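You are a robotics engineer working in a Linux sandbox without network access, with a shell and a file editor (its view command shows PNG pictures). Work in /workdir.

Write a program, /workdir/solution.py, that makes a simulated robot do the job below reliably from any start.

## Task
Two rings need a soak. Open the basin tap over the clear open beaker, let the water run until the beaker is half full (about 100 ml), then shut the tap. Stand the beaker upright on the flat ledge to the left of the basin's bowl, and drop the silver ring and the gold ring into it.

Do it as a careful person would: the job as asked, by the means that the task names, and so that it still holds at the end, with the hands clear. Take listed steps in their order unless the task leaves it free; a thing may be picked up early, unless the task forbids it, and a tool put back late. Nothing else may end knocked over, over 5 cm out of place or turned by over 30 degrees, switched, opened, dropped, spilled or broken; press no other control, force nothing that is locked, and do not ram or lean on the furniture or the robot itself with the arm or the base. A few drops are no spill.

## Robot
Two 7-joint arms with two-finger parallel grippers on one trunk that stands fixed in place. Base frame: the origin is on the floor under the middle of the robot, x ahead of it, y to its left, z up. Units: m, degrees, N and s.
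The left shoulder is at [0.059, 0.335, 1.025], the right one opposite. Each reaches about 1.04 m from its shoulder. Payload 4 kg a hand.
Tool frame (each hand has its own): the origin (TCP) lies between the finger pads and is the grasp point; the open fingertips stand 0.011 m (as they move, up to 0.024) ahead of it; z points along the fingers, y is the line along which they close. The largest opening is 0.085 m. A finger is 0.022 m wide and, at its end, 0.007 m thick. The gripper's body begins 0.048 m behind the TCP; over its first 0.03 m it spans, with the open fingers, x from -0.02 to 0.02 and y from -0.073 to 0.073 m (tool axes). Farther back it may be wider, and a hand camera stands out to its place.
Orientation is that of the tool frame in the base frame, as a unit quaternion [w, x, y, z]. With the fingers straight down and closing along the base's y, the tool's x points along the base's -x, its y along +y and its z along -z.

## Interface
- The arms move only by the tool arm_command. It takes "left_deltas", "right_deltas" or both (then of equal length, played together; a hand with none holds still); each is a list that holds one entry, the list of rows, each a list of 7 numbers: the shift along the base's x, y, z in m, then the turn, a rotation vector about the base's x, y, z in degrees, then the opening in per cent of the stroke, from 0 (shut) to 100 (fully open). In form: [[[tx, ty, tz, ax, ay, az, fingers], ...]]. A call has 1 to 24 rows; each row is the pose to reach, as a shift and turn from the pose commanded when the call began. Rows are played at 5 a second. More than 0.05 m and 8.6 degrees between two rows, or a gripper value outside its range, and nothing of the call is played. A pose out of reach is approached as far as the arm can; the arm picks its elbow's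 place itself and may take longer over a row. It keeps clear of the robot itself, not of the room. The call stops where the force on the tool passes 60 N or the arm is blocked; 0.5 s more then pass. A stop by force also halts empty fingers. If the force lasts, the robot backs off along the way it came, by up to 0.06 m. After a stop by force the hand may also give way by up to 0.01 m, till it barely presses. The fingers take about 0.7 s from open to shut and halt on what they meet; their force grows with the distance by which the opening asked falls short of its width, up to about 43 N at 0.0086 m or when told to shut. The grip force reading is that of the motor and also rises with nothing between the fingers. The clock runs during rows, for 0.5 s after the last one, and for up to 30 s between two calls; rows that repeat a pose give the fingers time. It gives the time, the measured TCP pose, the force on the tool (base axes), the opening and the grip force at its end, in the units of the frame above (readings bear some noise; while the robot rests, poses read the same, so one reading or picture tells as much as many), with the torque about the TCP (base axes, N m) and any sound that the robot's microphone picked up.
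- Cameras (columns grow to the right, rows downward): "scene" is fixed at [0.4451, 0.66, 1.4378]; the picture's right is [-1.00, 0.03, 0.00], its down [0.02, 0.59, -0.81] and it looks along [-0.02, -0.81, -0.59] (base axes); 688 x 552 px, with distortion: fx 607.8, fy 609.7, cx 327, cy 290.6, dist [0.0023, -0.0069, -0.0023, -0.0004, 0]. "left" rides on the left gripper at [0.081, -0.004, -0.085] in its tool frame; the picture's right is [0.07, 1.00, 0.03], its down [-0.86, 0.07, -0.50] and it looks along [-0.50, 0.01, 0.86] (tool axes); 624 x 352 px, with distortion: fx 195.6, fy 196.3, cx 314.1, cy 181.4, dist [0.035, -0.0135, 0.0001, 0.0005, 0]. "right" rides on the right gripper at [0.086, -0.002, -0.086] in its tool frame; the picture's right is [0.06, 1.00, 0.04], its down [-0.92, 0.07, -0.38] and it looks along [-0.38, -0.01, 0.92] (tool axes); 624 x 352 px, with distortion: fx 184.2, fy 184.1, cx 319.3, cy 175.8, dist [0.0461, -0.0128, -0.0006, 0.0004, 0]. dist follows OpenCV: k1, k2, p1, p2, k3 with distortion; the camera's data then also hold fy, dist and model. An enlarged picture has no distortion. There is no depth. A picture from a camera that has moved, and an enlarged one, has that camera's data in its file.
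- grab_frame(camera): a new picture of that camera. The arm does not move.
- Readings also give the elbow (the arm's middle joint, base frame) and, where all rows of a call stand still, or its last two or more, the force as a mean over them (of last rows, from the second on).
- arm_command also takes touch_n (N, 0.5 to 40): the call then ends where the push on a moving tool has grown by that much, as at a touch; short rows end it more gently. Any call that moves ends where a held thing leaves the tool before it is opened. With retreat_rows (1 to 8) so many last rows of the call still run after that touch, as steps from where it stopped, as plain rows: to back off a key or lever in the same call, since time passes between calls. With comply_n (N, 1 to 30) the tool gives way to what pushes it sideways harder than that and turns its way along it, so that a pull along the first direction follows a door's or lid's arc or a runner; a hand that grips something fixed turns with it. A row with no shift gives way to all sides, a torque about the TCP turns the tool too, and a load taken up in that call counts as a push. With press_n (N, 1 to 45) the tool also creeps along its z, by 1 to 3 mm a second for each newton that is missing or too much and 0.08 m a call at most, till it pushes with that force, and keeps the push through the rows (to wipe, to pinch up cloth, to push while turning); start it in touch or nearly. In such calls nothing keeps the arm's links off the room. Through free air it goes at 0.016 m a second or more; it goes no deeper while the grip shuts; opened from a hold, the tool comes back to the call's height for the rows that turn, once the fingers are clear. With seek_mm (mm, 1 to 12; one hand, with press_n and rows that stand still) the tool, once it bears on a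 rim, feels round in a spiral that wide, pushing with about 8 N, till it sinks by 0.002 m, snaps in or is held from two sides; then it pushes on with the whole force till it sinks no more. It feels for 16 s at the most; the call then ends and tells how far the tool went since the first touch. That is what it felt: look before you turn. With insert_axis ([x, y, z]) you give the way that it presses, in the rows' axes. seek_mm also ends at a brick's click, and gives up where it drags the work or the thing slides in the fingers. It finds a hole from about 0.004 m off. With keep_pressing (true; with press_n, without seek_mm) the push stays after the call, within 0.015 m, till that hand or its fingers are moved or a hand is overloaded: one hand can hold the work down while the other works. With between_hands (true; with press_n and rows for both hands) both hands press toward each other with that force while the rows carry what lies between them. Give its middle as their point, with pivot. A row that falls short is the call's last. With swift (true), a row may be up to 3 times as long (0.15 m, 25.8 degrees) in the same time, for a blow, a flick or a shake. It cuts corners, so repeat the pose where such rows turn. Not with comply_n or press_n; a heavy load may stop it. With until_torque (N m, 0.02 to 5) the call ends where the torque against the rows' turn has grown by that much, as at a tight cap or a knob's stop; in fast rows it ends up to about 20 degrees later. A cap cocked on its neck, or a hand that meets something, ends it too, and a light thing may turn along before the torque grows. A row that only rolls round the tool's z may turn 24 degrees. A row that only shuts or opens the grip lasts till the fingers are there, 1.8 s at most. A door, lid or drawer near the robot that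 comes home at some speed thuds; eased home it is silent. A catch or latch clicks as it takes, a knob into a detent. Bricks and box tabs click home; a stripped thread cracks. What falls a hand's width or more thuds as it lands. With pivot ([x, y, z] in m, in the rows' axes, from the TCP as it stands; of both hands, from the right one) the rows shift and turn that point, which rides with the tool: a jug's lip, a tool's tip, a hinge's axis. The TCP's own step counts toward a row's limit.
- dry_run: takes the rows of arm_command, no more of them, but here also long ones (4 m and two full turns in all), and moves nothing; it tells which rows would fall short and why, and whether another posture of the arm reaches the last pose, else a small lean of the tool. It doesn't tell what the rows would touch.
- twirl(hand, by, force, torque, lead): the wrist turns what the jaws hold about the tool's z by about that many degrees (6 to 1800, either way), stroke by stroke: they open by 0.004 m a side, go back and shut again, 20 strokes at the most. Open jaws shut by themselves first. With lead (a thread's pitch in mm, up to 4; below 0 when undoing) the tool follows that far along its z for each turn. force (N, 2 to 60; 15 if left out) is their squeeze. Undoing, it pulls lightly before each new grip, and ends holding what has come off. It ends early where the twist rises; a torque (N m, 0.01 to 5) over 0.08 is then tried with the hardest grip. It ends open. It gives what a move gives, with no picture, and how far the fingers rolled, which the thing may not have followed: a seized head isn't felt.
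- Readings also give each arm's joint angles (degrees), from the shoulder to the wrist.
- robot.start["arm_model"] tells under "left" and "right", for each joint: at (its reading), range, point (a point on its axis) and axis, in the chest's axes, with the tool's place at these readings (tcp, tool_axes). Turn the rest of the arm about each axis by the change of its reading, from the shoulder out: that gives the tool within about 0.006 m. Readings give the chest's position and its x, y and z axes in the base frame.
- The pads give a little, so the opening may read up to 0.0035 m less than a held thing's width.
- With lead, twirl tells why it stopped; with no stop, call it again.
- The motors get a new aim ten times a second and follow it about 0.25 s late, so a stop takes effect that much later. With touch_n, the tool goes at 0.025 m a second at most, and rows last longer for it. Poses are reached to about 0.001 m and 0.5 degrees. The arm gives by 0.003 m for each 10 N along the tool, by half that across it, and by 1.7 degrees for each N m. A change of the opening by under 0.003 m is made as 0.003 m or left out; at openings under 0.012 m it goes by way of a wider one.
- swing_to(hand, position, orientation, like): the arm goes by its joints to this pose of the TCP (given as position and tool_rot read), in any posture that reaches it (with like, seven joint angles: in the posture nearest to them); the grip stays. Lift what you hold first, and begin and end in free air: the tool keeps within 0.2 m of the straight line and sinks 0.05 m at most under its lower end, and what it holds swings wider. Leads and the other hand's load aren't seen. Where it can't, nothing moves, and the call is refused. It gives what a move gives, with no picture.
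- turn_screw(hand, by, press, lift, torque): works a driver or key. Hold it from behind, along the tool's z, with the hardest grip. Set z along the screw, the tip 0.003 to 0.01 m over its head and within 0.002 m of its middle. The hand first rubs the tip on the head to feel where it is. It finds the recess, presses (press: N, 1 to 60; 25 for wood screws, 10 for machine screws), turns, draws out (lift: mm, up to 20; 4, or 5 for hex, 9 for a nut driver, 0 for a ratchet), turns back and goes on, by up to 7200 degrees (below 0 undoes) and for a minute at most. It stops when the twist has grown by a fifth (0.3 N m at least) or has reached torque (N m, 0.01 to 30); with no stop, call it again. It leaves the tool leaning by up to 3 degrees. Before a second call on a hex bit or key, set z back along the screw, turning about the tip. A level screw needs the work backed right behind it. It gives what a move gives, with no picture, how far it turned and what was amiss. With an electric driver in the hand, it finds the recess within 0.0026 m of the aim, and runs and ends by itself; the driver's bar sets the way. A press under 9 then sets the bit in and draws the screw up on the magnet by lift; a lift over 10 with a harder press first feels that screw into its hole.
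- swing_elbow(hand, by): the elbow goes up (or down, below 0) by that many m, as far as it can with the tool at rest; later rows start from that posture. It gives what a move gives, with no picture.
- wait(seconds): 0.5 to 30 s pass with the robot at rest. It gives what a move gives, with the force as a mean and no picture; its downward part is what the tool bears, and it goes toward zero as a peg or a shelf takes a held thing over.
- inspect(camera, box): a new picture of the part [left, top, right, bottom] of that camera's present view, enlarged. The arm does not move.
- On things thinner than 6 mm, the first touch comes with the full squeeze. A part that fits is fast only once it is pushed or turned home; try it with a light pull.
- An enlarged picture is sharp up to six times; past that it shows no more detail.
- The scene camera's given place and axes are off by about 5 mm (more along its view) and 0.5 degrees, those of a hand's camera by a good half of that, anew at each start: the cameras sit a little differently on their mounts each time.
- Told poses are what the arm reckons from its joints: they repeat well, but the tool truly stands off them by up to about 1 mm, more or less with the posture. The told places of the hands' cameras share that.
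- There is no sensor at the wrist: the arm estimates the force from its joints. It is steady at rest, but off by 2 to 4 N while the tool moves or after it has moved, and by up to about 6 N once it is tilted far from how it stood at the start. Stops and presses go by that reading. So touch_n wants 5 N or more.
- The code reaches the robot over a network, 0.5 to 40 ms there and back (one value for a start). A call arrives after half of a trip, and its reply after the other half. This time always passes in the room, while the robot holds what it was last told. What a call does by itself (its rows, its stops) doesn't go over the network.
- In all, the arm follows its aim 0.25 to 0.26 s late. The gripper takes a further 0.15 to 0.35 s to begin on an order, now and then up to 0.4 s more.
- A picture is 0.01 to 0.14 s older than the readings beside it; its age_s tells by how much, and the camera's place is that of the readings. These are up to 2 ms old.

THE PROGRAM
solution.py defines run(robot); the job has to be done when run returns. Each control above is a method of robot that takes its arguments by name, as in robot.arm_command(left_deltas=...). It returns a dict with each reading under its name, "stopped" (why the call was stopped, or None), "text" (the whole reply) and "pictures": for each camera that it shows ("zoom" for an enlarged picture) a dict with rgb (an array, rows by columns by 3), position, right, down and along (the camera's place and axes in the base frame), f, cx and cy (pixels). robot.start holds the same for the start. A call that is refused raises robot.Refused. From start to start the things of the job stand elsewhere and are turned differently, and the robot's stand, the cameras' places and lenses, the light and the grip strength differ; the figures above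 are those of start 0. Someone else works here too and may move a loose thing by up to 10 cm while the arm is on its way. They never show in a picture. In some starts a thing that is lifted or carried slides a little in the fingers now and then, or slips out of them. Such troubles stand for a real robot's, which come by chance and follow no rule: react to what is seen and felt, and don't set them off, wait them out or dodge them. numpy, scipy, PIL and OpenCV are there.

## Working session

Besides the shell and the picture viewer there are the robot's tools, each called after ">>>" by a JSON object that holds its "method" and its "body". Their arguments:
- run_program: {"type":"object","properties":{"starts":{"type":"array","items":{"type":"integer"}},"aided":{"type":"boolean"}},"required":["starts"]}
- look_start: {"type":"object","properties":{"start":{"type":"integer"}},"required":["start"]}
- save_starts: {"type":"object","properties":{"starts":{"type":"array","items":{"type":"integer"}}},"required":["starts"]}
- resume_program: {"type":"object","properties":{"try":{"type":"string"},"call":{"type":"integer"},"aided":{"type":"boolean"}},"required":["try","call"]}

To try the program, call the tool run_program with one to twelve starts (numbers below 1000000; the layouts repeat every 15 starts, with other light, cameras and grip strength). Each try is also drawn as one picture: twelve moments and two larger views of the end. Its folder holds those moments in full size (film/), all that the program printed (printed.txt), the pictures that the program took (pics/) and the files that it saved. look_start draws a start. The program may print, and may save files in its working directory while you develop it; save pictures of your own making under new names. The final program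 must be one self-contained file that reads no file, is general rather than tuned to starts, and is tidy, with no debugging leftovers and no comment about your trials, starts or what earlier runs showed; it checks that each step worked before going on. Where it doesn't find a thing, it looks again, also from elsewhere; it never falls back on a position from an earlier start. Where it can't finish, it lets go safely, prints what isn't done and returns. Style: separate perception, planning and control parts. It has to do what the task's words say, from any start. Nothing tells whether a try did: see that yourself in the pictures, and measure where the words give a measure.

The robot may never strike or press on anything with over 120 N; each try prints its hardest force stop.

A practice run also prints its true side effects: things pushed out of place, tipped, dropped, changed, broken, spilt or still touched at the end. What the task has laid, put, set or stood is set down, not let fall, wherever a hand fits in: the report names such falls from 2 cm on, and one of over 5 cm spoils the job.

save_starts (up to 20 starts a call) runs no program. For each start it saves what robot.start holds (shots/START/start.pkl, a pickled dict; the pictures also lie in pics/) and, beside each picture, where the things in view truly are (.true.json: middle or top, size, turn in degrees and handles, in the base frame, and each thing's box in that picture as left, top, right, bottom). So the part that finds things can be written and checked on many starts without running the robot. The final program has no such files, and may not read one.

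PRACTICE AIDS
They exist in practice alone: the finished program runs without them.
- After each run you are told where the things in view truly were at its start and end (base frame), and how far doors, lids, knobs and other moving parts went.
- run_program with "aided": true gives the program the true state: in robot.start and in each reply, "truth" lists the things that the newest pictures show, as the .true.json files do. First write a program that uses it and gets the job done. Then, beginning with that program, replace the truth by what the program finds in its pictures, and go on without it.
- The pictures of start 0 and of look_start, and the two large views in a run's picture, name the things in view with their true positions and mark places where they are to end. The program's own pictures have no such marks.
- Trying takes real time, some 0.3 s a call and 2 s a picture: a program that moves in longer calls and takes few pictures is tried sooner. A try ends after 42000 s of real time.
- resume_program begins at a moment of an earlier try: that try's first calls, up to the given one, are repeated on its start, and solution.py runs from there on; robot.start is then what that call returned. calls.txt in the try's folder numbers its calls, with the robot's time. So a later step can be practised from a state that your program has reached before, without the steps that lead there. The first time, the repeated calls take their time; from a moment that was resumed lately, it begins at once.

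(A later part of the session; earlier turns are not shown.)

View /workdir/dev/m.png

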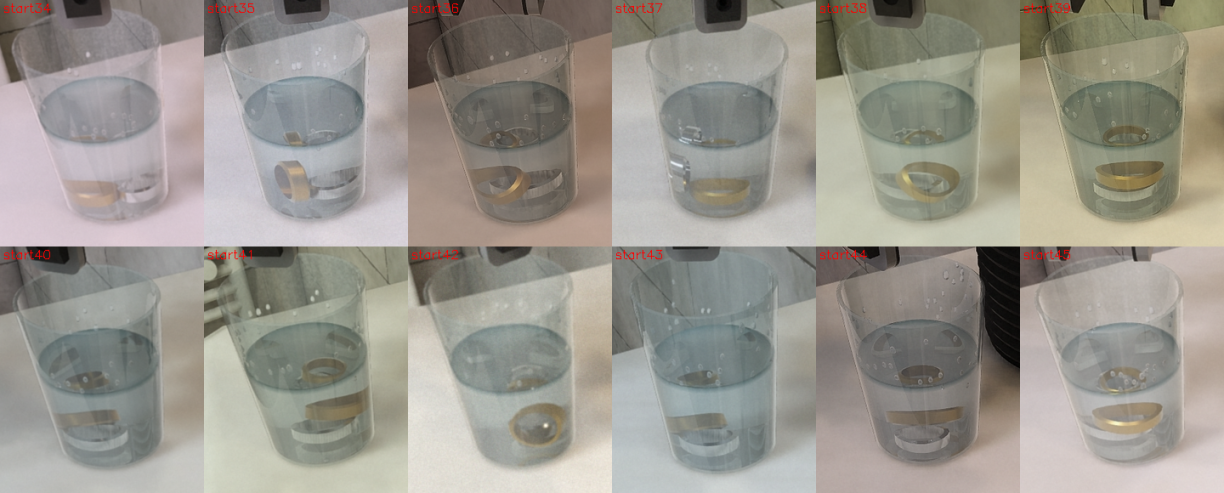

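```bash
cd /workdir && cat solution.py
```

```text
"""Half-fill the beaker at the basin tap, stand it on the left ledge, drop two rings in.

The right hand holds the beaker from the side; the left hand works the tap's lever
and picks the rings from above. Things are found by fitting their outlines to pictures.

Parts: dimensions, geometry, perception, planning, control, the job.
"""
import copy
import time

import cv2
import numpy as np
from scipy.optimize import minimize
from scipy.spatial.transform import Rotation

# -------------------------------------------------------------- dimensions
# Metres, degrees, newtons and millilitres. The basin frame has its origin at the
# foot of the tap, x toward the wall, y to the left and z up.

WALL_X = 0.067
BASIN_MIDDLE_Y = -0.008
BASIN_HALF_EDGE = [(-0.391, 0.0), (-0.388, 0.058), (-0.379, 0.108), (-0.365, 0.158),
                   (-0.347, 0.208), (-0.307, 0.308), (-0.274, 0.408), (-0.256, 0.510),
                   (-0.228, 0.531), (WALL_X, 0.531)]
BOWL_MIDDLE = (-0.198, BASIN_MIDDLE_Y)
BOWL_HALF_AXES = (0.150, 0.275)
LEDGE_MIDDLE = (-0.172, 0.401, 0.0)
LEDGE_HALF_SIZE = (0.065, 0.100)
BACK_SHELF_BOX = ((-0.085, -0.55, 0.0), (WALL_X, 0.21, 0.18))
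CADDY_BOX = ((-0.060, 0.52, 0.24), (WALL_X, 0.80, 0.55))

TAP_BODY_RADIUS = 0.021
TAP_FLANGE_RADIUS = 0.0245
SPOUT_ROOT, SPOUT_ROOT_RADIUS = (-0.030, 0.0, 0.0465), 0.0142
SPOUT_END, SPOUT_END_RADIUS = (-0.1145, 0.0, 0.0665), 0.0125
SPOUT_END_NORMAL = (-0.969, 0.0, 0.247)
OUTLET, OUTLET_RADIUS = (-0.1045, 0.0, 0.044), 0.010
LEVER_HINGE = (0.0125, 0.0, 0.098)
LEVER_REAR, LEVER_TIP = (0.0175, 0.0, 0.100), (-0.085, 0.0, 0.118)
LEVER_WIDTH, LEVER_THICKNESS = 0.023, 0.0065

BEAKER_HEIGHT = 0.080
BEAKER_FOOT_RADIUS, BEAKER_RIM_RADIUS = 0.0263, 0.0325
BEAKER_WALL, BEAKER_FLOOR = 0.0023, 0.0104
BEAKER_ML_PER_METRE = 2670.0
RING_RADIUS, RING_HEIGHT, RING_WALL = 0.0118, 0.008, 0.002
TUB_FOOT_RADIUS, TUB_RADIUS, TUB_LID_HEIGHT, TUB_HEIGHT = 0.0515, 0.068, 0.114, 0.128

STROKE, FINGER_WIDTH = 0.085, 0.022
WRIST_BEHIND = 0.31
WRIST_REACH = (0.285, 0.705)
SHOULDER_FROM_CHEST = {"left": (0.059, 0.335, 0.0), "right": (0.059, -0.335, 0.0)}

WANTED_ML, ML_TOLERANCE = 100.0, 10.0
NEWTON_PER_ML = 0.00981


class Unfinished(Exception):
    """A step could not be done."""


class Slipped(Unfinished):
    """What a hand held has left its fingers."""


class RingMissing(Unfinished):
    """A ring is nowhere to be seen on the ledge."""


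# ---------------------------------------------------------------- geometry

X, Y, Z = np.eye(3)


def vec(*values):
    return np.array(values, float)


def unit(v):
    return v / (np.linalg.norm(v, axis=-1, keepdims=True) + 1e-12)


def turn(axis, degrees):
    return Rotation.from_rotvec(np.asarray(axis) * np.radians(degrees)).as_matrix()


def flat_distance(a, b):
    return np.linalg.norm((np.asarray(a) - b)[..., :2], axis=-1)


def grid(*axes):
    """All combinations of the given coordinates, one to a row."""
    return np.stack(np.meshgrid(*axes, indexing="ij"), -1).reshape(-1, len(axes)).astype(float)


def span(half, step):
    return np.arange(-half, half + step / 2, step)


class Pose:
    """A position and a rotation matrix; also a frame that other points are given in."""

    def __init__(self, position, rotation):
        self.p = np.asarray(position, float)
        self.r = rotation

    def to_world(self, points):
        return np.asarray(points, float) @ self.r.T + self.p

    def to_local(self, points):
        return (np.asarray(points, float) - self.p) @ self.r

    def shifted(self, offset):
        return Pose(self.p + offset, self.r)

    def backed(self, distance):
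        """The same pose, drawn back along its own z."""
        return self.shifted(-distance * self.r[:, 2])

    def turned_about(self, point, axis, degrees):
        rotation = turn(axis, degrees)
        return Pose(point + rotation @ (self.p - point), rotation @ self.r)

    def way_to(self, goal):
        """The shift and the rotation vector, in degrees, that lead to `goal`."""
        return goal.p - self.p, Rotation.from_matrix(goal.r @ self.r.T).as_rotvec(degrees=True)

    def poses_to(self, goal, count):
        shift, twist = self.way_to(goal)
        return [Pose(self.p + share * shift, turn(twist, share) @ self.r)
                for share in np.linspace(0, 1, count)]


# An outline is an array (..., n, 2, 3): n points on a thing's edges, each paired
# with a second point a little farther along the same edge.

def join(*outlines):
    return np.concatenate(outlines, axis=-3)


def line(a, b, count):
    share = ((np.arange(count) + 0.5) / count)[:, None, None] + vec(0, 0.01)[:, None]
    a, b = np.asarray(a, float)[..., None, None, :], np.asarray(b, float)[..., None, None, :]
    return a + share * (b - a)


def arc(centre, radius, axis, toward, count, half_angle=180.0):
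    """Part of a circle round `axis`, whose middle lies in the direction `toward`."""
    side = unit(np.cross(axis, toward))
    front = unit(np.cross(side, axis))
    angle = np.radians(half_angle * ((2 * np.arange(count) + 1) / count - 1))
    angle = angle[:, None, None] + vec(-0.005, 0.005)[:, None]
    ring = np.cos(angle) * front[..., None, None, :] + np.sin(angle) * side[..., None, None, :]
    return np.asarray(centre, float)[..., None, None, :] + radius * ring


def tube_sides(a, b, radius_a, radius_b, eye, count):
    """The two lines along which a cone from a to b is seen to end, from `eye`."""
    length = np.linalg.norm(b - a, axis=-1, keepdims=True)
    axis = (b - a) / length
    along = np.sum((eye - a) * axis, -1, keepdims=True)
    out = eye - a - along * axis
    radius_at_eye = radius_a + (radius_b - radius_a) * along / length
    cos = np.clip(radius_at_eye / (np.linalg.norm(out, axis=-1, keepdims=True) + 1e-9), -1, 1)
    front = unit(out) * cos
    side = np.cross(axis, unit(out)) * np.sqrt(1 - cos ** 2)
    return join(*[line(a + radius_a * way, b + radius_b * way, count)
                  for way in (front + side, front - side)])


# -------------------------------------------------------------- perception

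# The least scores at which a thing counts as seen.
FINGERS_SEEN, BASIN_SEEN, TAP_SEEN, TUB_SEEN = 0.35, 0.65, 0.30, 0.40
BEAKER_SEEN, HELD_BEAKER_SEEN, HALF_HIDDEN_BEAKER_SEEN = 0.54, 0.28, 0.42
RING_SEEN, WATER_SEEN, SPLASH_SEEN = 0.85, 0.035, 0.005


class View:
    """A picture together with the camera that took it."""

    def __init__(self, picture, correction=0.0):
        self.rgb = np.asarray(picture["rgb"])
        self.eye = np.asarray(picture["position"], float) + correction
        self.axes = np.array([picture["right"], picture["down"], picture["along"]], float)
        self.focal = vec(picture["f"], picture.get("fy", picture["f"]))
        self.centre = vec(picture["cx"], picture["cy"])
        self.distortion = picture.get("dist")
        self.size = vec(self.rgb.shape[1], self.rgb.shape[0])
        self.shade = cv2.GaussianBlur(np.log(self.rgb.astype(np.float32) + 20), (0, 0), 0.9)
        self._edges = {}

    def project(self, points):
        local = (np.asarray(points, float) - self.eye) @ self.axes.T
        flat = local[..., :2] / np.maximum(local[..., 2:], 1e-4)
        if self.distortion is not None:
            k1, k2, p1, p2, k3 = self.distortion
            x, y = flat[..., 0], flat[..., 1]
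            r2 = x * x + y * y
            gain = 1 + r2 * (k1 + r2 * (k2 + r2 * k3))
            bent = np.stack([x * gain + 2 * p1 * x * y + p2 * (r2 + 2 * x * x),
                             y * gain + p1 * (r2 + 2 * y * y) + 2 * p2 * x * y], -1)
            flat = np.where(r2[..., None] < 3.0, bent, 10 * flat)
        return np.clip(flat * self.focal + self.centre, -3e4, 3e4)

    def shows(self, pixels):
        return np.all((pixels >= 0) & (pixels <= self.size - 1), -1)

    @staticmethod
    def sample(image, pixels):
        table = pixels.reshape(-1, pixels.shape[-2], 2).astype(np.float32)
        values = [cv2.remap(image, table[i:i + 30000], None, cv2.INTER_LINEAR)
                  for i in range(0, len(table), 30000)]
        return np.concatenate(values).reshape(pixels.shape[:-1] + image.shape[2:])

    def shade_at(self, points):
        """Logarithms of red, green and blue; NaN outside the picture."""
        pixels = self.project(points)
        return np.where(self.shows(pixels)[..., None], self.sample(self.shade, pixels), np.nan)

    def edges(self, blur):
        """Edge directions as doubled-angle vectors; faint edges count like strong ones."""
        if not self._edges:
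            gx, gy = cv2.Sobel(self.shade, -1, 1, 0), cv2.Sobel(self.shade, -1, 0, 1)
            xx, yy, xy = [cv2.GaussianBlur((a * b).sum(2), (0, 0), 0.9)
                          for a, b in ((gx, gx), (gy, gy), (gx, gy))]
            grain = 4 * np.percentile(xx + yy, 30) + 5e-4
            scale = cv2.dilate(xx + yy, np.ones((5, 5))) + grain
            self._edges[0] = (np.dstack([xx - yy, 2 * xy]) / scale[..., None]).astype(np.float32)
        if blur not in self._edges:
            gain = float(np.hypot(1, blur / 1.3))
            self._edges[blur] = gain * cv2.GaussianBlur(self._edges[0], (0, 0), blur)
        return self._edges[blur]

    def match(self, outline, blur=0):
        """How well an outline lies on edges that run its way, from -1 to about 1."""
        pixels = self.project(outline)
        tx, ty = np.moveaxis(unit(pixels[..., 1, :] - pixels[..., 0, :]), -1, 0)
        field = self.sample(self.edges(blur), pixels[..., 0, :])
        return (field[..., 0] * (ty * ty - tx * tx) - field[..., 1] * 2 * tx * ty).mean(-1)

    def step(self, light, dark):
        """By how much each point of one outline is lighter than its mate in another."""
        return np.nan_to_num(self.shade_at(light[..., 0, :]) - self.shade_at(dark[..., 0, :]))


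def climb(score, start, steps):
    """The parameters near `start` with the highest score, and that score."""
    steps = np.asarray(steps, float)
    simplex = np.vstack([np.zeros(len(steps)), np.eye(len(steps))])
    best = minimize(lambda v: -score(start + v * steps), simplex[0], method="Nelder-Mead",
                    options={"initial_simplex": simplex, "xatol": 0.03, "fatol": 1e-4})
    return start + best.x * steps, -best.fun


def best_place(score, views, places, blur=2.5):
    """The best of these places, refined in the level plane, and its mean score."""
    coarse = sum(score(view, places, blur) for view in views)
    rough = places[coarse.argmax()]
    shift, value = climb(lambda d: np.mean([score(v, rough + vec(*d, 0), 0.8) for v in views]),
                         np.zeros(2), [0.0015] * 2)
    return rough + vec(*shift, 0), value


def places_near(point, half, step=0.002):
    return point + grid(span(half, step), span(half, step), [0])


def basin_corners():
    half = np.array(BASIN_HALF_EDGE)
    corners = np.vstack([half, (half * vec(1, -1))[::-1]]) + vec(0, BASIN_MIDDLE_Y)
    return np.column_stack([corners, np.zeros(len(corners))])


def ledge_places(step):
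    """Points all over the basin's top left of the tap, in the basin frame."""
    places = grid(np.arange(-0.39, WALL_X, step), np.arange(0.12, 0.53, step), [0])
    polygon = basin_corners()[:, :2].astype(np.float32)
    inside = [cv2.pointPolygonTest(polygon, (x, y), True) > 0.004 for x, y, _ in places]
    beside_bowl = np.linalg.norm((places[:, :2] - BOWL_MIDDLE) / BOWL_HALF_AXES, axis=1) > 0.97
    return places[np.array(inside) & beside_bowl]


def camera_correction(sights, opening):
    """How far a hand camera truly sits from its told place, and a score.

    `sights` are pairs of a view of the open fingers and the tool's pose at that time.
    """
    lines = []
    for side in (1, -1):
        inner, middle, outer = side * (opening / 2 + vec(-0.0002, 0.0021, 0.0073))
        lines += [line((0.0105, middle, -0.024), (0.0105, middle, 0.008), 10),
                  line((0.0105, outer, -0.024), (0.0105, outer, 0.008), 10),
                  line((-0.0101, inner, -0.024), (-0.0101, inner, 0.007), 8),
                  line((0.0065, inner, 0.0112), (-0.006, inner, 0.0112), 6),
                  line((0.0105, middle, 0.0097), (0.0105, outer - side * 0.001, 0.0097), 6)]
    pads = join(*lines)

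    def score(shift, blur):
        return np.mean([view.match(tool.to_world(pads - shift), blur) for view, tool in sights], 0)

    shifts = grid(span(0.012, 0.001), span(0.010, 0.001), span(0.012, 0.002))
    guesses = shifts[np.argsort(-score(shifts[:, None, None], 2))[:12]]
    fits = [climb(lambda shift: score(shift, 0.8), guess, [0.0007] * 3) for guess in guesses]
    return max(fits, key=lambda fit: fit[1])


def basin_pose(parameters):
    return Pose(parameters[:3], turn(Z, parameters[3]))


def find_basin(views):
    """Rough x, y, z and yaw of the basin from the edge of its white top, and a score."""
    corners = basin_corners()
    edge = join(*[line(a, b, 1 + int(min(np.linalg.norm(b - a), 0.6) / 0.045))
                  for a, b in zip(corners, corners[1:])])
    inward = np.cross(unit(edge[:, 1] - edge[:, 0]), Z)[:, None]

    def whiter_inside(origins, yaw, margin):
        inner, outer = [origins[..., None, None, :] + (edge + way * inward) @ turn(Z, yaw).T
                        for way in (margin, -margin)]
        return np.mean([np.clip(view.step(inner, outer).mean(-1) / 0.25, -1, 1).mean(-1)
                        for view in views], 0)

    def score(parameters):
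        lines = np.mean([view.match(basin_pose(parameters).to_world(edge), 2) for view in views])
        return lines + whiter_inside(parameters[:3], parameters[3], 0.012)

    origins = grid(np.arange(0.58, 0.93, 0.015), np.arange(-0.48, 0.04, 0.015), [0.80, 0.83, 0.86])
    guesses = []
    for yaw in span(15, 2.5):
        scores = whiter_inside(origins, yaw, 0.018)
        guesses.append((vec(*origins[scores.argmax()], yaw), scores.max()))
    guesses.sort(key=lambda guess: -guess[1])
    fits = [climb(score, guess, [0.006, 0.006, 0.006, 1.0]) for guess, _ in guesses[:3]]
    return max(fits, key=lambda fit: fit[1])


def tap_outline(eye):
    outlet = vec(*OUTLET)
    return join(tube_sides(0.008 * Z, 0.09 * Z, TAP_BODY_RADIUS, TAP_BODY_RADIUS, eye, 10),
                arc(0.001 * Z, TAP_FLANGE_RADIUS, Z, eye, 10, 90),
                tube_sides(vec(*SPOUT_ROOT), vec(*SPOUT_END),
                           SPOUT_ROOT_RADIUS, SPOUT_END_RADIUS, eye, 14),
                arc(SPOUT_END, SPOUT_END_RADIUS, vec(*SPOUT_END_NORMAL), Z, 16),
                arc(outlet, OUTLET_RADIUS, Z, eye - outlet, 6, 80),
                line((WALL_X, -0.12, 0), (WALL_X, 0.12, 0), 16))


def lever_outline(eye, swivel):
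    rotation = turn(Z, swivel)
    near = np.copysign(LEVER_WIDTH / 2, (eye @ rotation)[1]) * Y
    rear, tip, under = vec(*LEVER_REAR), vec(*LEVER_TIP), -LEVER_THICKNESS * Z
    return join(line(rear + near, tip + near, 14), line(rear - near, tip - near, 14),
                line(tip + near, tip - near, 6), line(rear + near, rear - near, 6),
                line(tip + near + under, tip - near + under, 6),
< truncated lines 357-913 >
...lf.go(self.right, RIGHT_LEDGE_LOOKOUTS[0])
        self.locate_tub()
        self.go(self.left, LEFT_REST)

    def go(self, hand, station):
        hand.move(self.scene.station(hand.side, *station))

    def locate_basin(self):
        views = [View(picture) for picture in self.robot.start["pictures"].values()]
        for _ in range(3):
            basin, score = find_basin(views)
            if score > BASIN_SEEN:
                self.scene = Scene(basin, self.robot.start["chest position"])
                return
            for hand in (self.left, self.right):
                hand.move(hand.pose.shifted(vec(0.03, 0, 0.04)))
            views = [self.left.look(), self.right.look(),
                     View(self.robot.grab_frame(camera="scene")["pictures"]["scene"])]
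        raise Unfinished("the basin was not found")

    def look_at_tap(self, hand):
        self.tap_views.append(hand.look_at(self.scene.basin.to_world((-0.05, 0, 0.06)), 0.085))

    def fit_tap(self):
        parameters, score = find_tap(self.tap_views, self.scene.parameters)
        if score > TAP_SEEN:
            self.scene.set_basin(parameters)
        return score > TAP_SEEN

    def locate_tap(self):
        for lookout in RIGHT_TAP_LOOKOUTS:
            self.go(self.right, lookout)
            self.look_at_tap(self.right)
            if len(self.tap_views) > 1 and self.fit_tap():
                return
        raise Unfinished("the tap was not found")

    def locate_tub(self):
        views = [self.left.look(), self.right.look()]
        foot, score = best_place(tub_score, views, self.scene.ledge(0.008))
        if score > TUB_SEEN:
            self.scene.things["tub"] = foot

    def locate_beaker(self):
        for lookout in RIGHT_LEDGE_LOOKOUTS:
            self.go(self.right, lookout)
            for radius in (0.12, 0.22):
                view = self.right.look_at(self.scene.basin.to_world((-0.17, 0.35, 0.03)), radius)
                foot, score = best_place(beaker_score, [view], self.scene.ledge(0.003))
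                if score > BEAKER_SEEN:
                    self.scene.things["beaker"] = foot
                    return foot
        raise Unfinished("the beaker was not found standing on the ledge")

    def note_rings(self):
        """Note the rings that the left camera sees on the ledge; returns their metals."""
        view = self.left.look_at(self.scene.basin.to_world((-0.16, 0.39, 0)), 0.15)
        places, found = self.scene.ledge(0.002), {}
        if "beaker" in self.scene.things:
            places = places[flat_distance(places, self.scene.things["beaker"]) > BEAKER_RIM_RADIUS]
        for _ in range(2):
            foot, score = best_place(ring_score, [view], places)
            metal = ring_metal(view, foot)
            if score > RING_SEEN and metal in self.to_do:
                found.setdefault(metal, foot)
            places = places[flat_distance(places, foot) > 1.6 * RING_RADIUS]
        self.scene.things.update(found)
        return list(found)

    def locate_ring(self, metal):
        for lookout in LEFT_LEDGE_LOOKOUTS:
            self.go(self.left, lookout)
            if metal in self.note_rings():
                return
        raise RingMissing(f"the {metal} ring was not found on the ledge")

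    def still_there(self, hand, name, score, enough):
        """Look closely at a thing: how far it is from its noted place, or None if it is gone."""
        noted, (radius, height) = self.scene.things[name], BODIES[name]
        view = hand.look_at(noted + height / 2 * Z, radius + 0.045)
        foot, value = best_place(score, [view], places_near(noted, 0.015, 0.001))
        if value < enough:
            return None
        self.scene.things[name] = foot
        return foot - noted

    def close_in(self, hand, name, way, score, enough):
        """Follow a thing by eye along `way`; the corrected last pose, or None if it is gone."""
        drift = np.zeros(3)
        for pose, speed in zip(way[:-1], (BRISK, STEADY)):
            hand.move(pose.shifted(drift), speed)
            shift = self.still_there(hand, name, score, enough)
            if shift is None:
                return None
            drift += shift
        if np.linalg.norm(shift) > 0.002:
            hand.move(way[-2].shifted(drift), STEADY)
        return way[-1].shifted(drift)

    # The beaker

    def fill_and_stand_beaker(self):
        self.to_do.add("stand")
        for _ in range(TRIES):
            try:
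                foot, heading = self.take_beaker()
                self.carry_beaker(foot, heading, range(2))
                if "fill" in self.to_do or (self.check_beaker() or 0) < WANTED_ML - ML_TOLERANCE:
                    self.carry_beaker(foot, heading, range(2, 2 + len(WAY_TO_SPOUT)))
                    self.fill_beaker()
                self.set_beaker_down()
            except Slipped:
                self.leave_tap()
                self.back_off_beaker()
                continue
            if self.scene.on_ledge(self.locate_beaker()):
                self.to_do.discard("stand")
                return
        raise Unfinished("the beaker could not be brought to stand on the ledge")

    def take_beaker(self):
        """Grip the standing beaker; returns its foot and the hand's heading."""
        for _ in range(TRIES):
            foot = self.locate_beaker()
            heading, _ = plan_beaker_heading(self.scene, foot)
            way = way_to_beaker(BeakerGrip.planned().tool_for(foot, heading))
            grasp = self.close_in(self.right, "beaker", way, beaker_score, BEAKER_SEEN)
            if grasp is not None and not self.right.feel(grasp):
                if self.right.grip(BEAKER_SQUEEZE, 2 * BEAKER_RIM_RADIUS + 0.003):
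                    foot = self.scene.things.pop("beaker")
                    self.grip, self.leg = BeakerGrip(self.right.pose, foot), 0
                    return foot, heading
                self.right.open(STROKE)
            self.right.move(way[0], STEADY)
        raise Unfinished("the beaker could not be gripped")

    def check_beaker(self):
        """See how the beaker sits in the hand; returns the water seen in it, or None."""
        tool = self.right.pose
        view = self.right.look_at(tool.p, 0.062)
        foot, axis, score = find_held_beaker(view, tool, *self.grip.beaker_at(tool))
        if score > HELD_BEAKER_SEEN:
            self.grip = BeakerGrip(tool, foot, axis)
        return water_seen(view, *self.grip.beaker_at(tool))

    def carry_beaker(self, foot, heading, legs):
        """Pass these poses of the way between `foot` and the spout, allowing for any slide."""
        for leg in legs:
            self.right.move(way_to_spout(self.scene, self.grip, foot, heading)[leg], STEADY)
            self.leg = leg
            self.check_beaker()

    def set_beaker_down(self):
        if not self.right.holding:
            return
        self.note_rings()
        foot, heading = plan_beaker_place(self.scene)
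        self.carry_beaker(foot, heading, range(max(self.leg - 1, 1), -1, -1))
        standing = self.grip.tool_for(foot, heading)
        self.right.move(standing.shifted(0.008 * Z), SLOW)
        if not self.right.feel(standing.shifted(-0.012 * Z), CREEPING, force=6):
            raise Unfinished("the beaker did not meet the ledge")
        self.back_off_beaker()

    def back_off_beaker(self):
        self.right.open(STROKE)
        for pose in way_to_beaker(self.right.pose)[-2::-1]:
            self.right.move(pose, STEADY)

    # The tap

    def fill_beaker(self):
        self.to_do.add("fill")
        self.water = self.check_beaker() or 0.0
        self.pinch_lever()
        for _ in range(TRIES):
            self.let_water_run()
            self.shut_tap()
            if self.water > WANTED_ML - ML_TOLERANCE:
                self.leave_tap()
                self.to_do.discard("fill")
                return
        raise Unfinished("the beaker does not fill")

    def pinch_lever(self):
        for _ in range(TRIES):
            self.left.move(plan_lever_grasp(self.scene)[0].backed(0.10))
            self.look_at_tap(self.left)
            self.fit_tap()
            grasp = plan_lever_grasp(self.scene)[0]
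            self.left.open(LEVER_OPENING)
            self.left.move(grasp.backed(0.035), STEADY)
            if not self.left.feel(grasp) and self.left.grip(LEVER_SQUEEZE, LEVER_WIDTH + 0.005):
                self.lever_lift = 0.0
                return
            self.left.open(LEVER_OPENING)
        self.left.move(grasp.backed(0.10))
        self.go(self.left, LEFT_REST)
        raise Unfinished("the tap's lever could not be gripped")

    def set_lever(self, lift):
        _, hinge, axis = plan_lever_grasp(self.scene)
        change, self.lever_lift = lift - self.lever_lift, lift
        self.left.turn_about(hinge, axis, change)

    def let_water_run(self):
        """Keep a thin stream running until the beaker is about to be half full.

        The water is gauged by eye, and by its weight while no surface can be made out.
        """
        self.set_lever(FIRST_LIFT)
        readings, load = [], None
        while True:
            last_load, load = load, -self.right.wait(0.5)[2]
            seen = self.check_beaker()
            if seen is not None:
                self.water = seen
            elif last_load is not None:
                self.water += (load - last_load) / NEWTON_PER_ML
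            readings = readings[-4:] + [(self.right.time, self.water)]
            flow = np.polyfit(*zip(*readings), 1)[0] if len(readings) > 2 else LEAST_FLOW
            seconds_left = (WANTED_ML - self.water) / max(flow, LEAST_FLOW) - SHUTTING_SECONDS
            if seconds_left < READING_SECONDS:
                time.sleep(max(seconds_left, 0))
                return
            if len(readings) > 3 and flow < LEAST_FLOW:
                if self.lever_lift >= MOST_LIFT:
                    raise Unfinished("no water arrives in the beaker")
                self.set_lever(self.lever_lift + 1)
                readings, load = [], None

    def shut_tap(self):
        """Press the lever down until it goes no farther and the water no longer rises."""
        self.set_lever(SHUT_LIFT)
        for _ in range(TRIES):
            height = self.left.pose.p[2]
            before = self.check_beaker() or self.water
            self.set_lever(self.lever_lift - 1.5)
            self.right.wait(3)
            self.water = self.check_beaker() or before
            if height - self.left.pose.p[2] < 0.0013 and self.water - before < 3:
                return
        raise Unfinished("the tap does not shut")

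    def leave_tap(self):
        if self.lever_lift is None:
            return
        if self.lever_lift > 0:
            self.shut_tap()
        self.lever_lift = None
        self.left.open(LEVER_OPENING)
        self.left.move(self.left.pose.backed(0.10), STEADY)
        self.left.open(STROKE)
        self.go(self.left, LEFT_REST)

    # The rings

    def drop_ring(self, metal):
        for _ in range(TRIES):
            try:
                arrived = self.release_ring_over_beaker(self.take_ring(metal))
            except Slipped:
                arrived = False
            self.raise_left_hand(TRAVEL_HEIGHT)
            self.left.open(STROKE)
            if arrived:
                self.to_do.discard(metal)
                return
        raise Unfinished(f"the {metal} ring could not be brought into the beaker")

    def raise_left_hand(self, height):
        rise = height - self.scene.basin.to_local(self.left.pose.p)[2]
        self.left.move(self.left.pose.shifted(rise * Z), STEADY)

    def take_ring(self, metal):
        """Pick the ring off the ledge; returns its place in the tool frame."""
        for _ in range(TRIES):
            self.locate_ring(metal)
            beaker = self.locate_beaker()
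            if not self.scene.on_ledge(beaker) or beaker_in_the_way(self.scene, metal):
                self.go(self.left, LEFT_REST)
                self.fill_and_stand_beaker()
                self.locate_ring(metal)
            self.locate_tub()
            grasp, _ = plan_ring_grasp(self.scene, metal)
            way = [grasp.shifted(height * Z) for height in (0.14, 0.03, 0)]
            self.left.open(RING_OPENING)
            grasp = self.close_in(self.left, metal, way, ring_score, RING_SEEN)
            if grasp is not None and self.pinch_ring(grasp):
                return self.left.pose.to_local(self.scene.things.pop(metal))
            self.raise_left_hand(TRAVEL_HEIGHT)
            self.left.open(STROKE)
        raise Unfinished(f"the {metal} ring could not be gripped")

    def pinch_ring(self, grasp):
        """Feel for the top at either side of the ring, then close just above it."""
        self.left.move(grasp.shifted(0.012 * Z), STEADY)
        self.left.feel(grasp.shifted(-0.006 * Z), CREEPING, force=6)
        if self.left.pose.p[2] > grasp.p[2] + RING_HEIGHT / 2:
            return False
        self.ring_grasp = self.left.pose.shifted(0.003 * Z)
        self.left.move(self.ring_grasp, SLOW)
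        if self.left.grip(RING_SQUEEZE, 2 * RING_RADIUS + 0.004):
            return True
        self.left.open(RING_OPENING)
        return False

    def release_ring_over_beaker(self, ring_in_hand):
        """Let the ring go in the beaker's mouth; True if it is seen to arrive in the water."""
        self.raise_left_hand(RING_CARRY_HEIGHT)
        for _ in range(TRIES):
            foot = self.locate_beaker()
            above, inside = plan_ring_release(self.scene, self.left.pose, ring_in_hand)
            self.left.move(above, STEADY)
            before = self.right.look_at(foot + BEAKER_HEIGHT / 2 * Z, 0.075)
            views = [before, self.left.look_at(foot + BEAKER_HEIGHT / 2 * Z, 0.075)]
            seen, score = best_place(beaker_score, views, places_near(foot, 0.012, 0.001))
            if score > HALF_HIDDEN_BEAKER_SEEN and not self.left.feel(inside.shifted(seen - foot)):
                self.left.open(RING_RELEASE_OPENING)
                self.left.move(above, SLOW)
                after = self.right.look_at(foot + BEAKER_HEIGHT / 2 * Z, 0.075)
                return water_changed(before, after, seen) > SPLASH_SEEN
        raise Unfinished("the ring could not be brought over the beaker")

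    def put_ring_back(self):
        if self.left.holding and self.lever_lift is None:
            self.raise_left_hand(TRAVEL_HEIGHT)
            self.left.move(self.ring_grasp.shifted(0.14 * Z), STEADY)
            self.left.feel(self.ring_grasp)
            self.left.open(RING_OPENING)
            self.raise_left_hand(TRAVEL_HEIGHT)


def run(robot):
    job = Job(robot)
    try:
        job.do()
    except (Unfinished, robot.Refused) as trouble:
        print(f"Stopping, because {trouble}.")
        job.let_go()
    for step, words in STEPS.items():
        if step in job.to_do:
            print(f"Not done: {words}.")
```

```bash
cd /workdir && ls runs/015_start42 runs/015_start42/pics | tail -30; for s in 34 41 42 45; do echo == $s; wc -l runs/015_start$s/calls.txt; done; cut -c1-110 runs/015_start42/calls.txt | sed -n 1,185p
```

```text
159_right.json
159_right.png
163_zoom.json
163_zoom.png
165_zoom.json
165_zoom.png
173_zoom.json
173_zoom.png
179_zoom.json
179_zoom.png
181_zoom.json
181_zoom.png
182_left.json
182_left.png
183_right.json
183_right.png
186_zoom.json
186_zoom.png
189_zoom.json
189_zoom.png
196_zoom.json
196_zoom.png
199_zoom.json
199_zoom.png
200_zoom.json
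200_zoom.png
204_zoom.json
204_zoom.png
209_zoom.json
209_zoom.png
== 34
152 runs/015_start34/calls.txt
== 41
181 runs/015_start41/calls.txt
== 42
180 runs/015_start42/calls.txt
== 45
175 runs/015_start45/calls.txt
1 11.8 s swing_to
2 22.8 s swing_to
3 23.9 s arm_command
4 23.9 s inspect
5 25.1 s arm_command
6 25.1 s inspect
7 26.7 s arm_command
8 26.7 s inspect
9 28.8 s arm_command
10 28.9 s inspect
11 31.8 s arm_command
12 31.8 s inspect
13 33.5 s arm_command
14 33.5 s inspect
15 36.4 s arm_command
16 36.4 s grab_frame
17 36.4 s grab_frame
18 38.5 s arm_command
19 39.1 s arm_command
20 39.2 s inspect
21 41.1 s arm_command
22 41.1 s inspect
23 43.1 s arm_command
24 43.1 s inspect
25 43.9 s arm_command
26 46.1 s arm_command
27 47.9 s arm_command
28 48.8 s arm_command
29 48.8 s inspect
30 50.3 s arm_command
31 50.3 s inspect
32 54.9 s arm_command
33 54.9 s inspect
34 58.2 s arm_command
35 58.2 s inspect
36 60.7 s arm_command
37 60.7 s inspect
38 61.2 s inspect
39 65.5 s arm_command
40 65.5 s inspect
41 68.6 s arm_command
42 70.5 s arm_command
43 72.4 s arm_command
44 74.1 s arm_command
45 75.2 s arm_command
46 76.2 s wait
47 76.2 s inspect
48 77.8 s wait
49 77.8 s inspect
50 79.2 s wait
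51 79.2 s inspect
52 80.7 s wait
53 80.7 s inspect
54 81.9 s arm_command
55 82.9 s wait
56 82.9 s inspect
57 84.3 s wait
58 84.3 s inspect
59 85.8 s wait
60 85.8 s inspect
61 87.2 s wait
62 87.2 s inspect
63 88.7 s wait
64 88.7 s inspect
65 90.2 s wait
66 90.2 s inspect
67 91.7 s wait
68 91.7 s inspect
69 93.3 s wait
70 93.3 s inspect
71 94.7 s wait
72 94.7 s inspect
73 96.2 s wait
74 96.2 s inspect
75 97.6 s wait
76 97.6 s inspect
77 99.9 s arm_command
78 99.9 s inspect
79 101.3 s arm_command
80 104.8 s wait
81 104.8 s inspect
82 107.4 s arm_command
83 109.9 s arm_command
84 110.8 s arm_command
85 112.5 s arm_command
86 116.5 s arm_command
87 116.5 s inspect
88 122.2 s arm_command
89 122.2 s inspect
90 125.5 s arm_command
91 125.5 s inspect
92 131.3 s arm_command
93 131.3 s inspect
94 133.0 s arm_command
95 133.0 s inspect
96 134.8 s arm_command
97 137.9 s arm_command
98 139.4 s arm_command
99 140.9 s arm_command
100 142.8 s arm_command
101 144.9 s arm_command
102 144.9 s inspect
103 147.1 s arm_command
104 147.1 s inspect
105 148.9 s arm_command
106 148.9 s inspect
107 149.5 s grab_frame
108 149.5 s grab_frame
109 151.6 s arm_command
110 153.0 s arm_command
111 153.0 s inspect
112 155.8 s arm_command
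113 155.8 s inspect
114 156.8 s arm_command
115 160.3 s arm_command
116 161.0 s arm_command
117 163.2 s arm_command
118 165.7 s arm_command
119 166.4 s arm_command
120 166.4 s inspect
121 169.9 s arm_command
122 169.9 s inspect
123 169.9 s inspect
124 171.4 s arm_command
125 172.9 s arm_command
126 174.8 s arm_command
127 174.8 s inspect
128 176.3 s arm_command
129 178.2 s arm_command
130 179.5 s arm_command
131 179.6 s inspect
132 181.5 s arm_command
133 181.5 s inspect
134 182.1 s grab_frame
135 182.1 s grab_frame
136 184.0 s arm_command
137 186.1 s arm_command
138 186.2 s inspect
139 188.9 s arm_command
140 189.0 s inspect
141 189.9 s arm_command
142 193.6 s arm_command
143 194.3 s arm_command
144 196.3 s arm_command
145 198.8 s arm_command
146 199.5 s arm_command
147 199.5 s inspect
148 202.2 s arm_command
149 203.7 s arm_command
150 205.7 s arm_command
151 207.8 s arm_command
152 207.8 s inspect
153 209.6 s arm_command
154 209.6 s inspect
155 210.1 s grab_frame
156 210.1 s grab_frame
157 212.1 s arm_command
158 214.3 s arm_command
159 214.3 s inspect
160 217.1 s arm_command
161 217.1 s inspect
162 218.1 s arm_command
163 221.8 s arm_command
164 222.5 s arm_command
165 224.2 s arm_command
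166 226.7 s arm_command
167 227.4 s arm_command
168 227.4 s inspect
169 230.0 s arm_command
170 230.0 s inspect
171 230.1 s inspect
172 231.5 s arm_command
173 233.0 s arm_command
174 234.9 s arm_command
175 234.9 s inspect
176 236.4 s arm_command
177 238.6 s arm_command
178 240.5 s arm_command
179 241.2 s arm_command
180 241.2 s inspect
```

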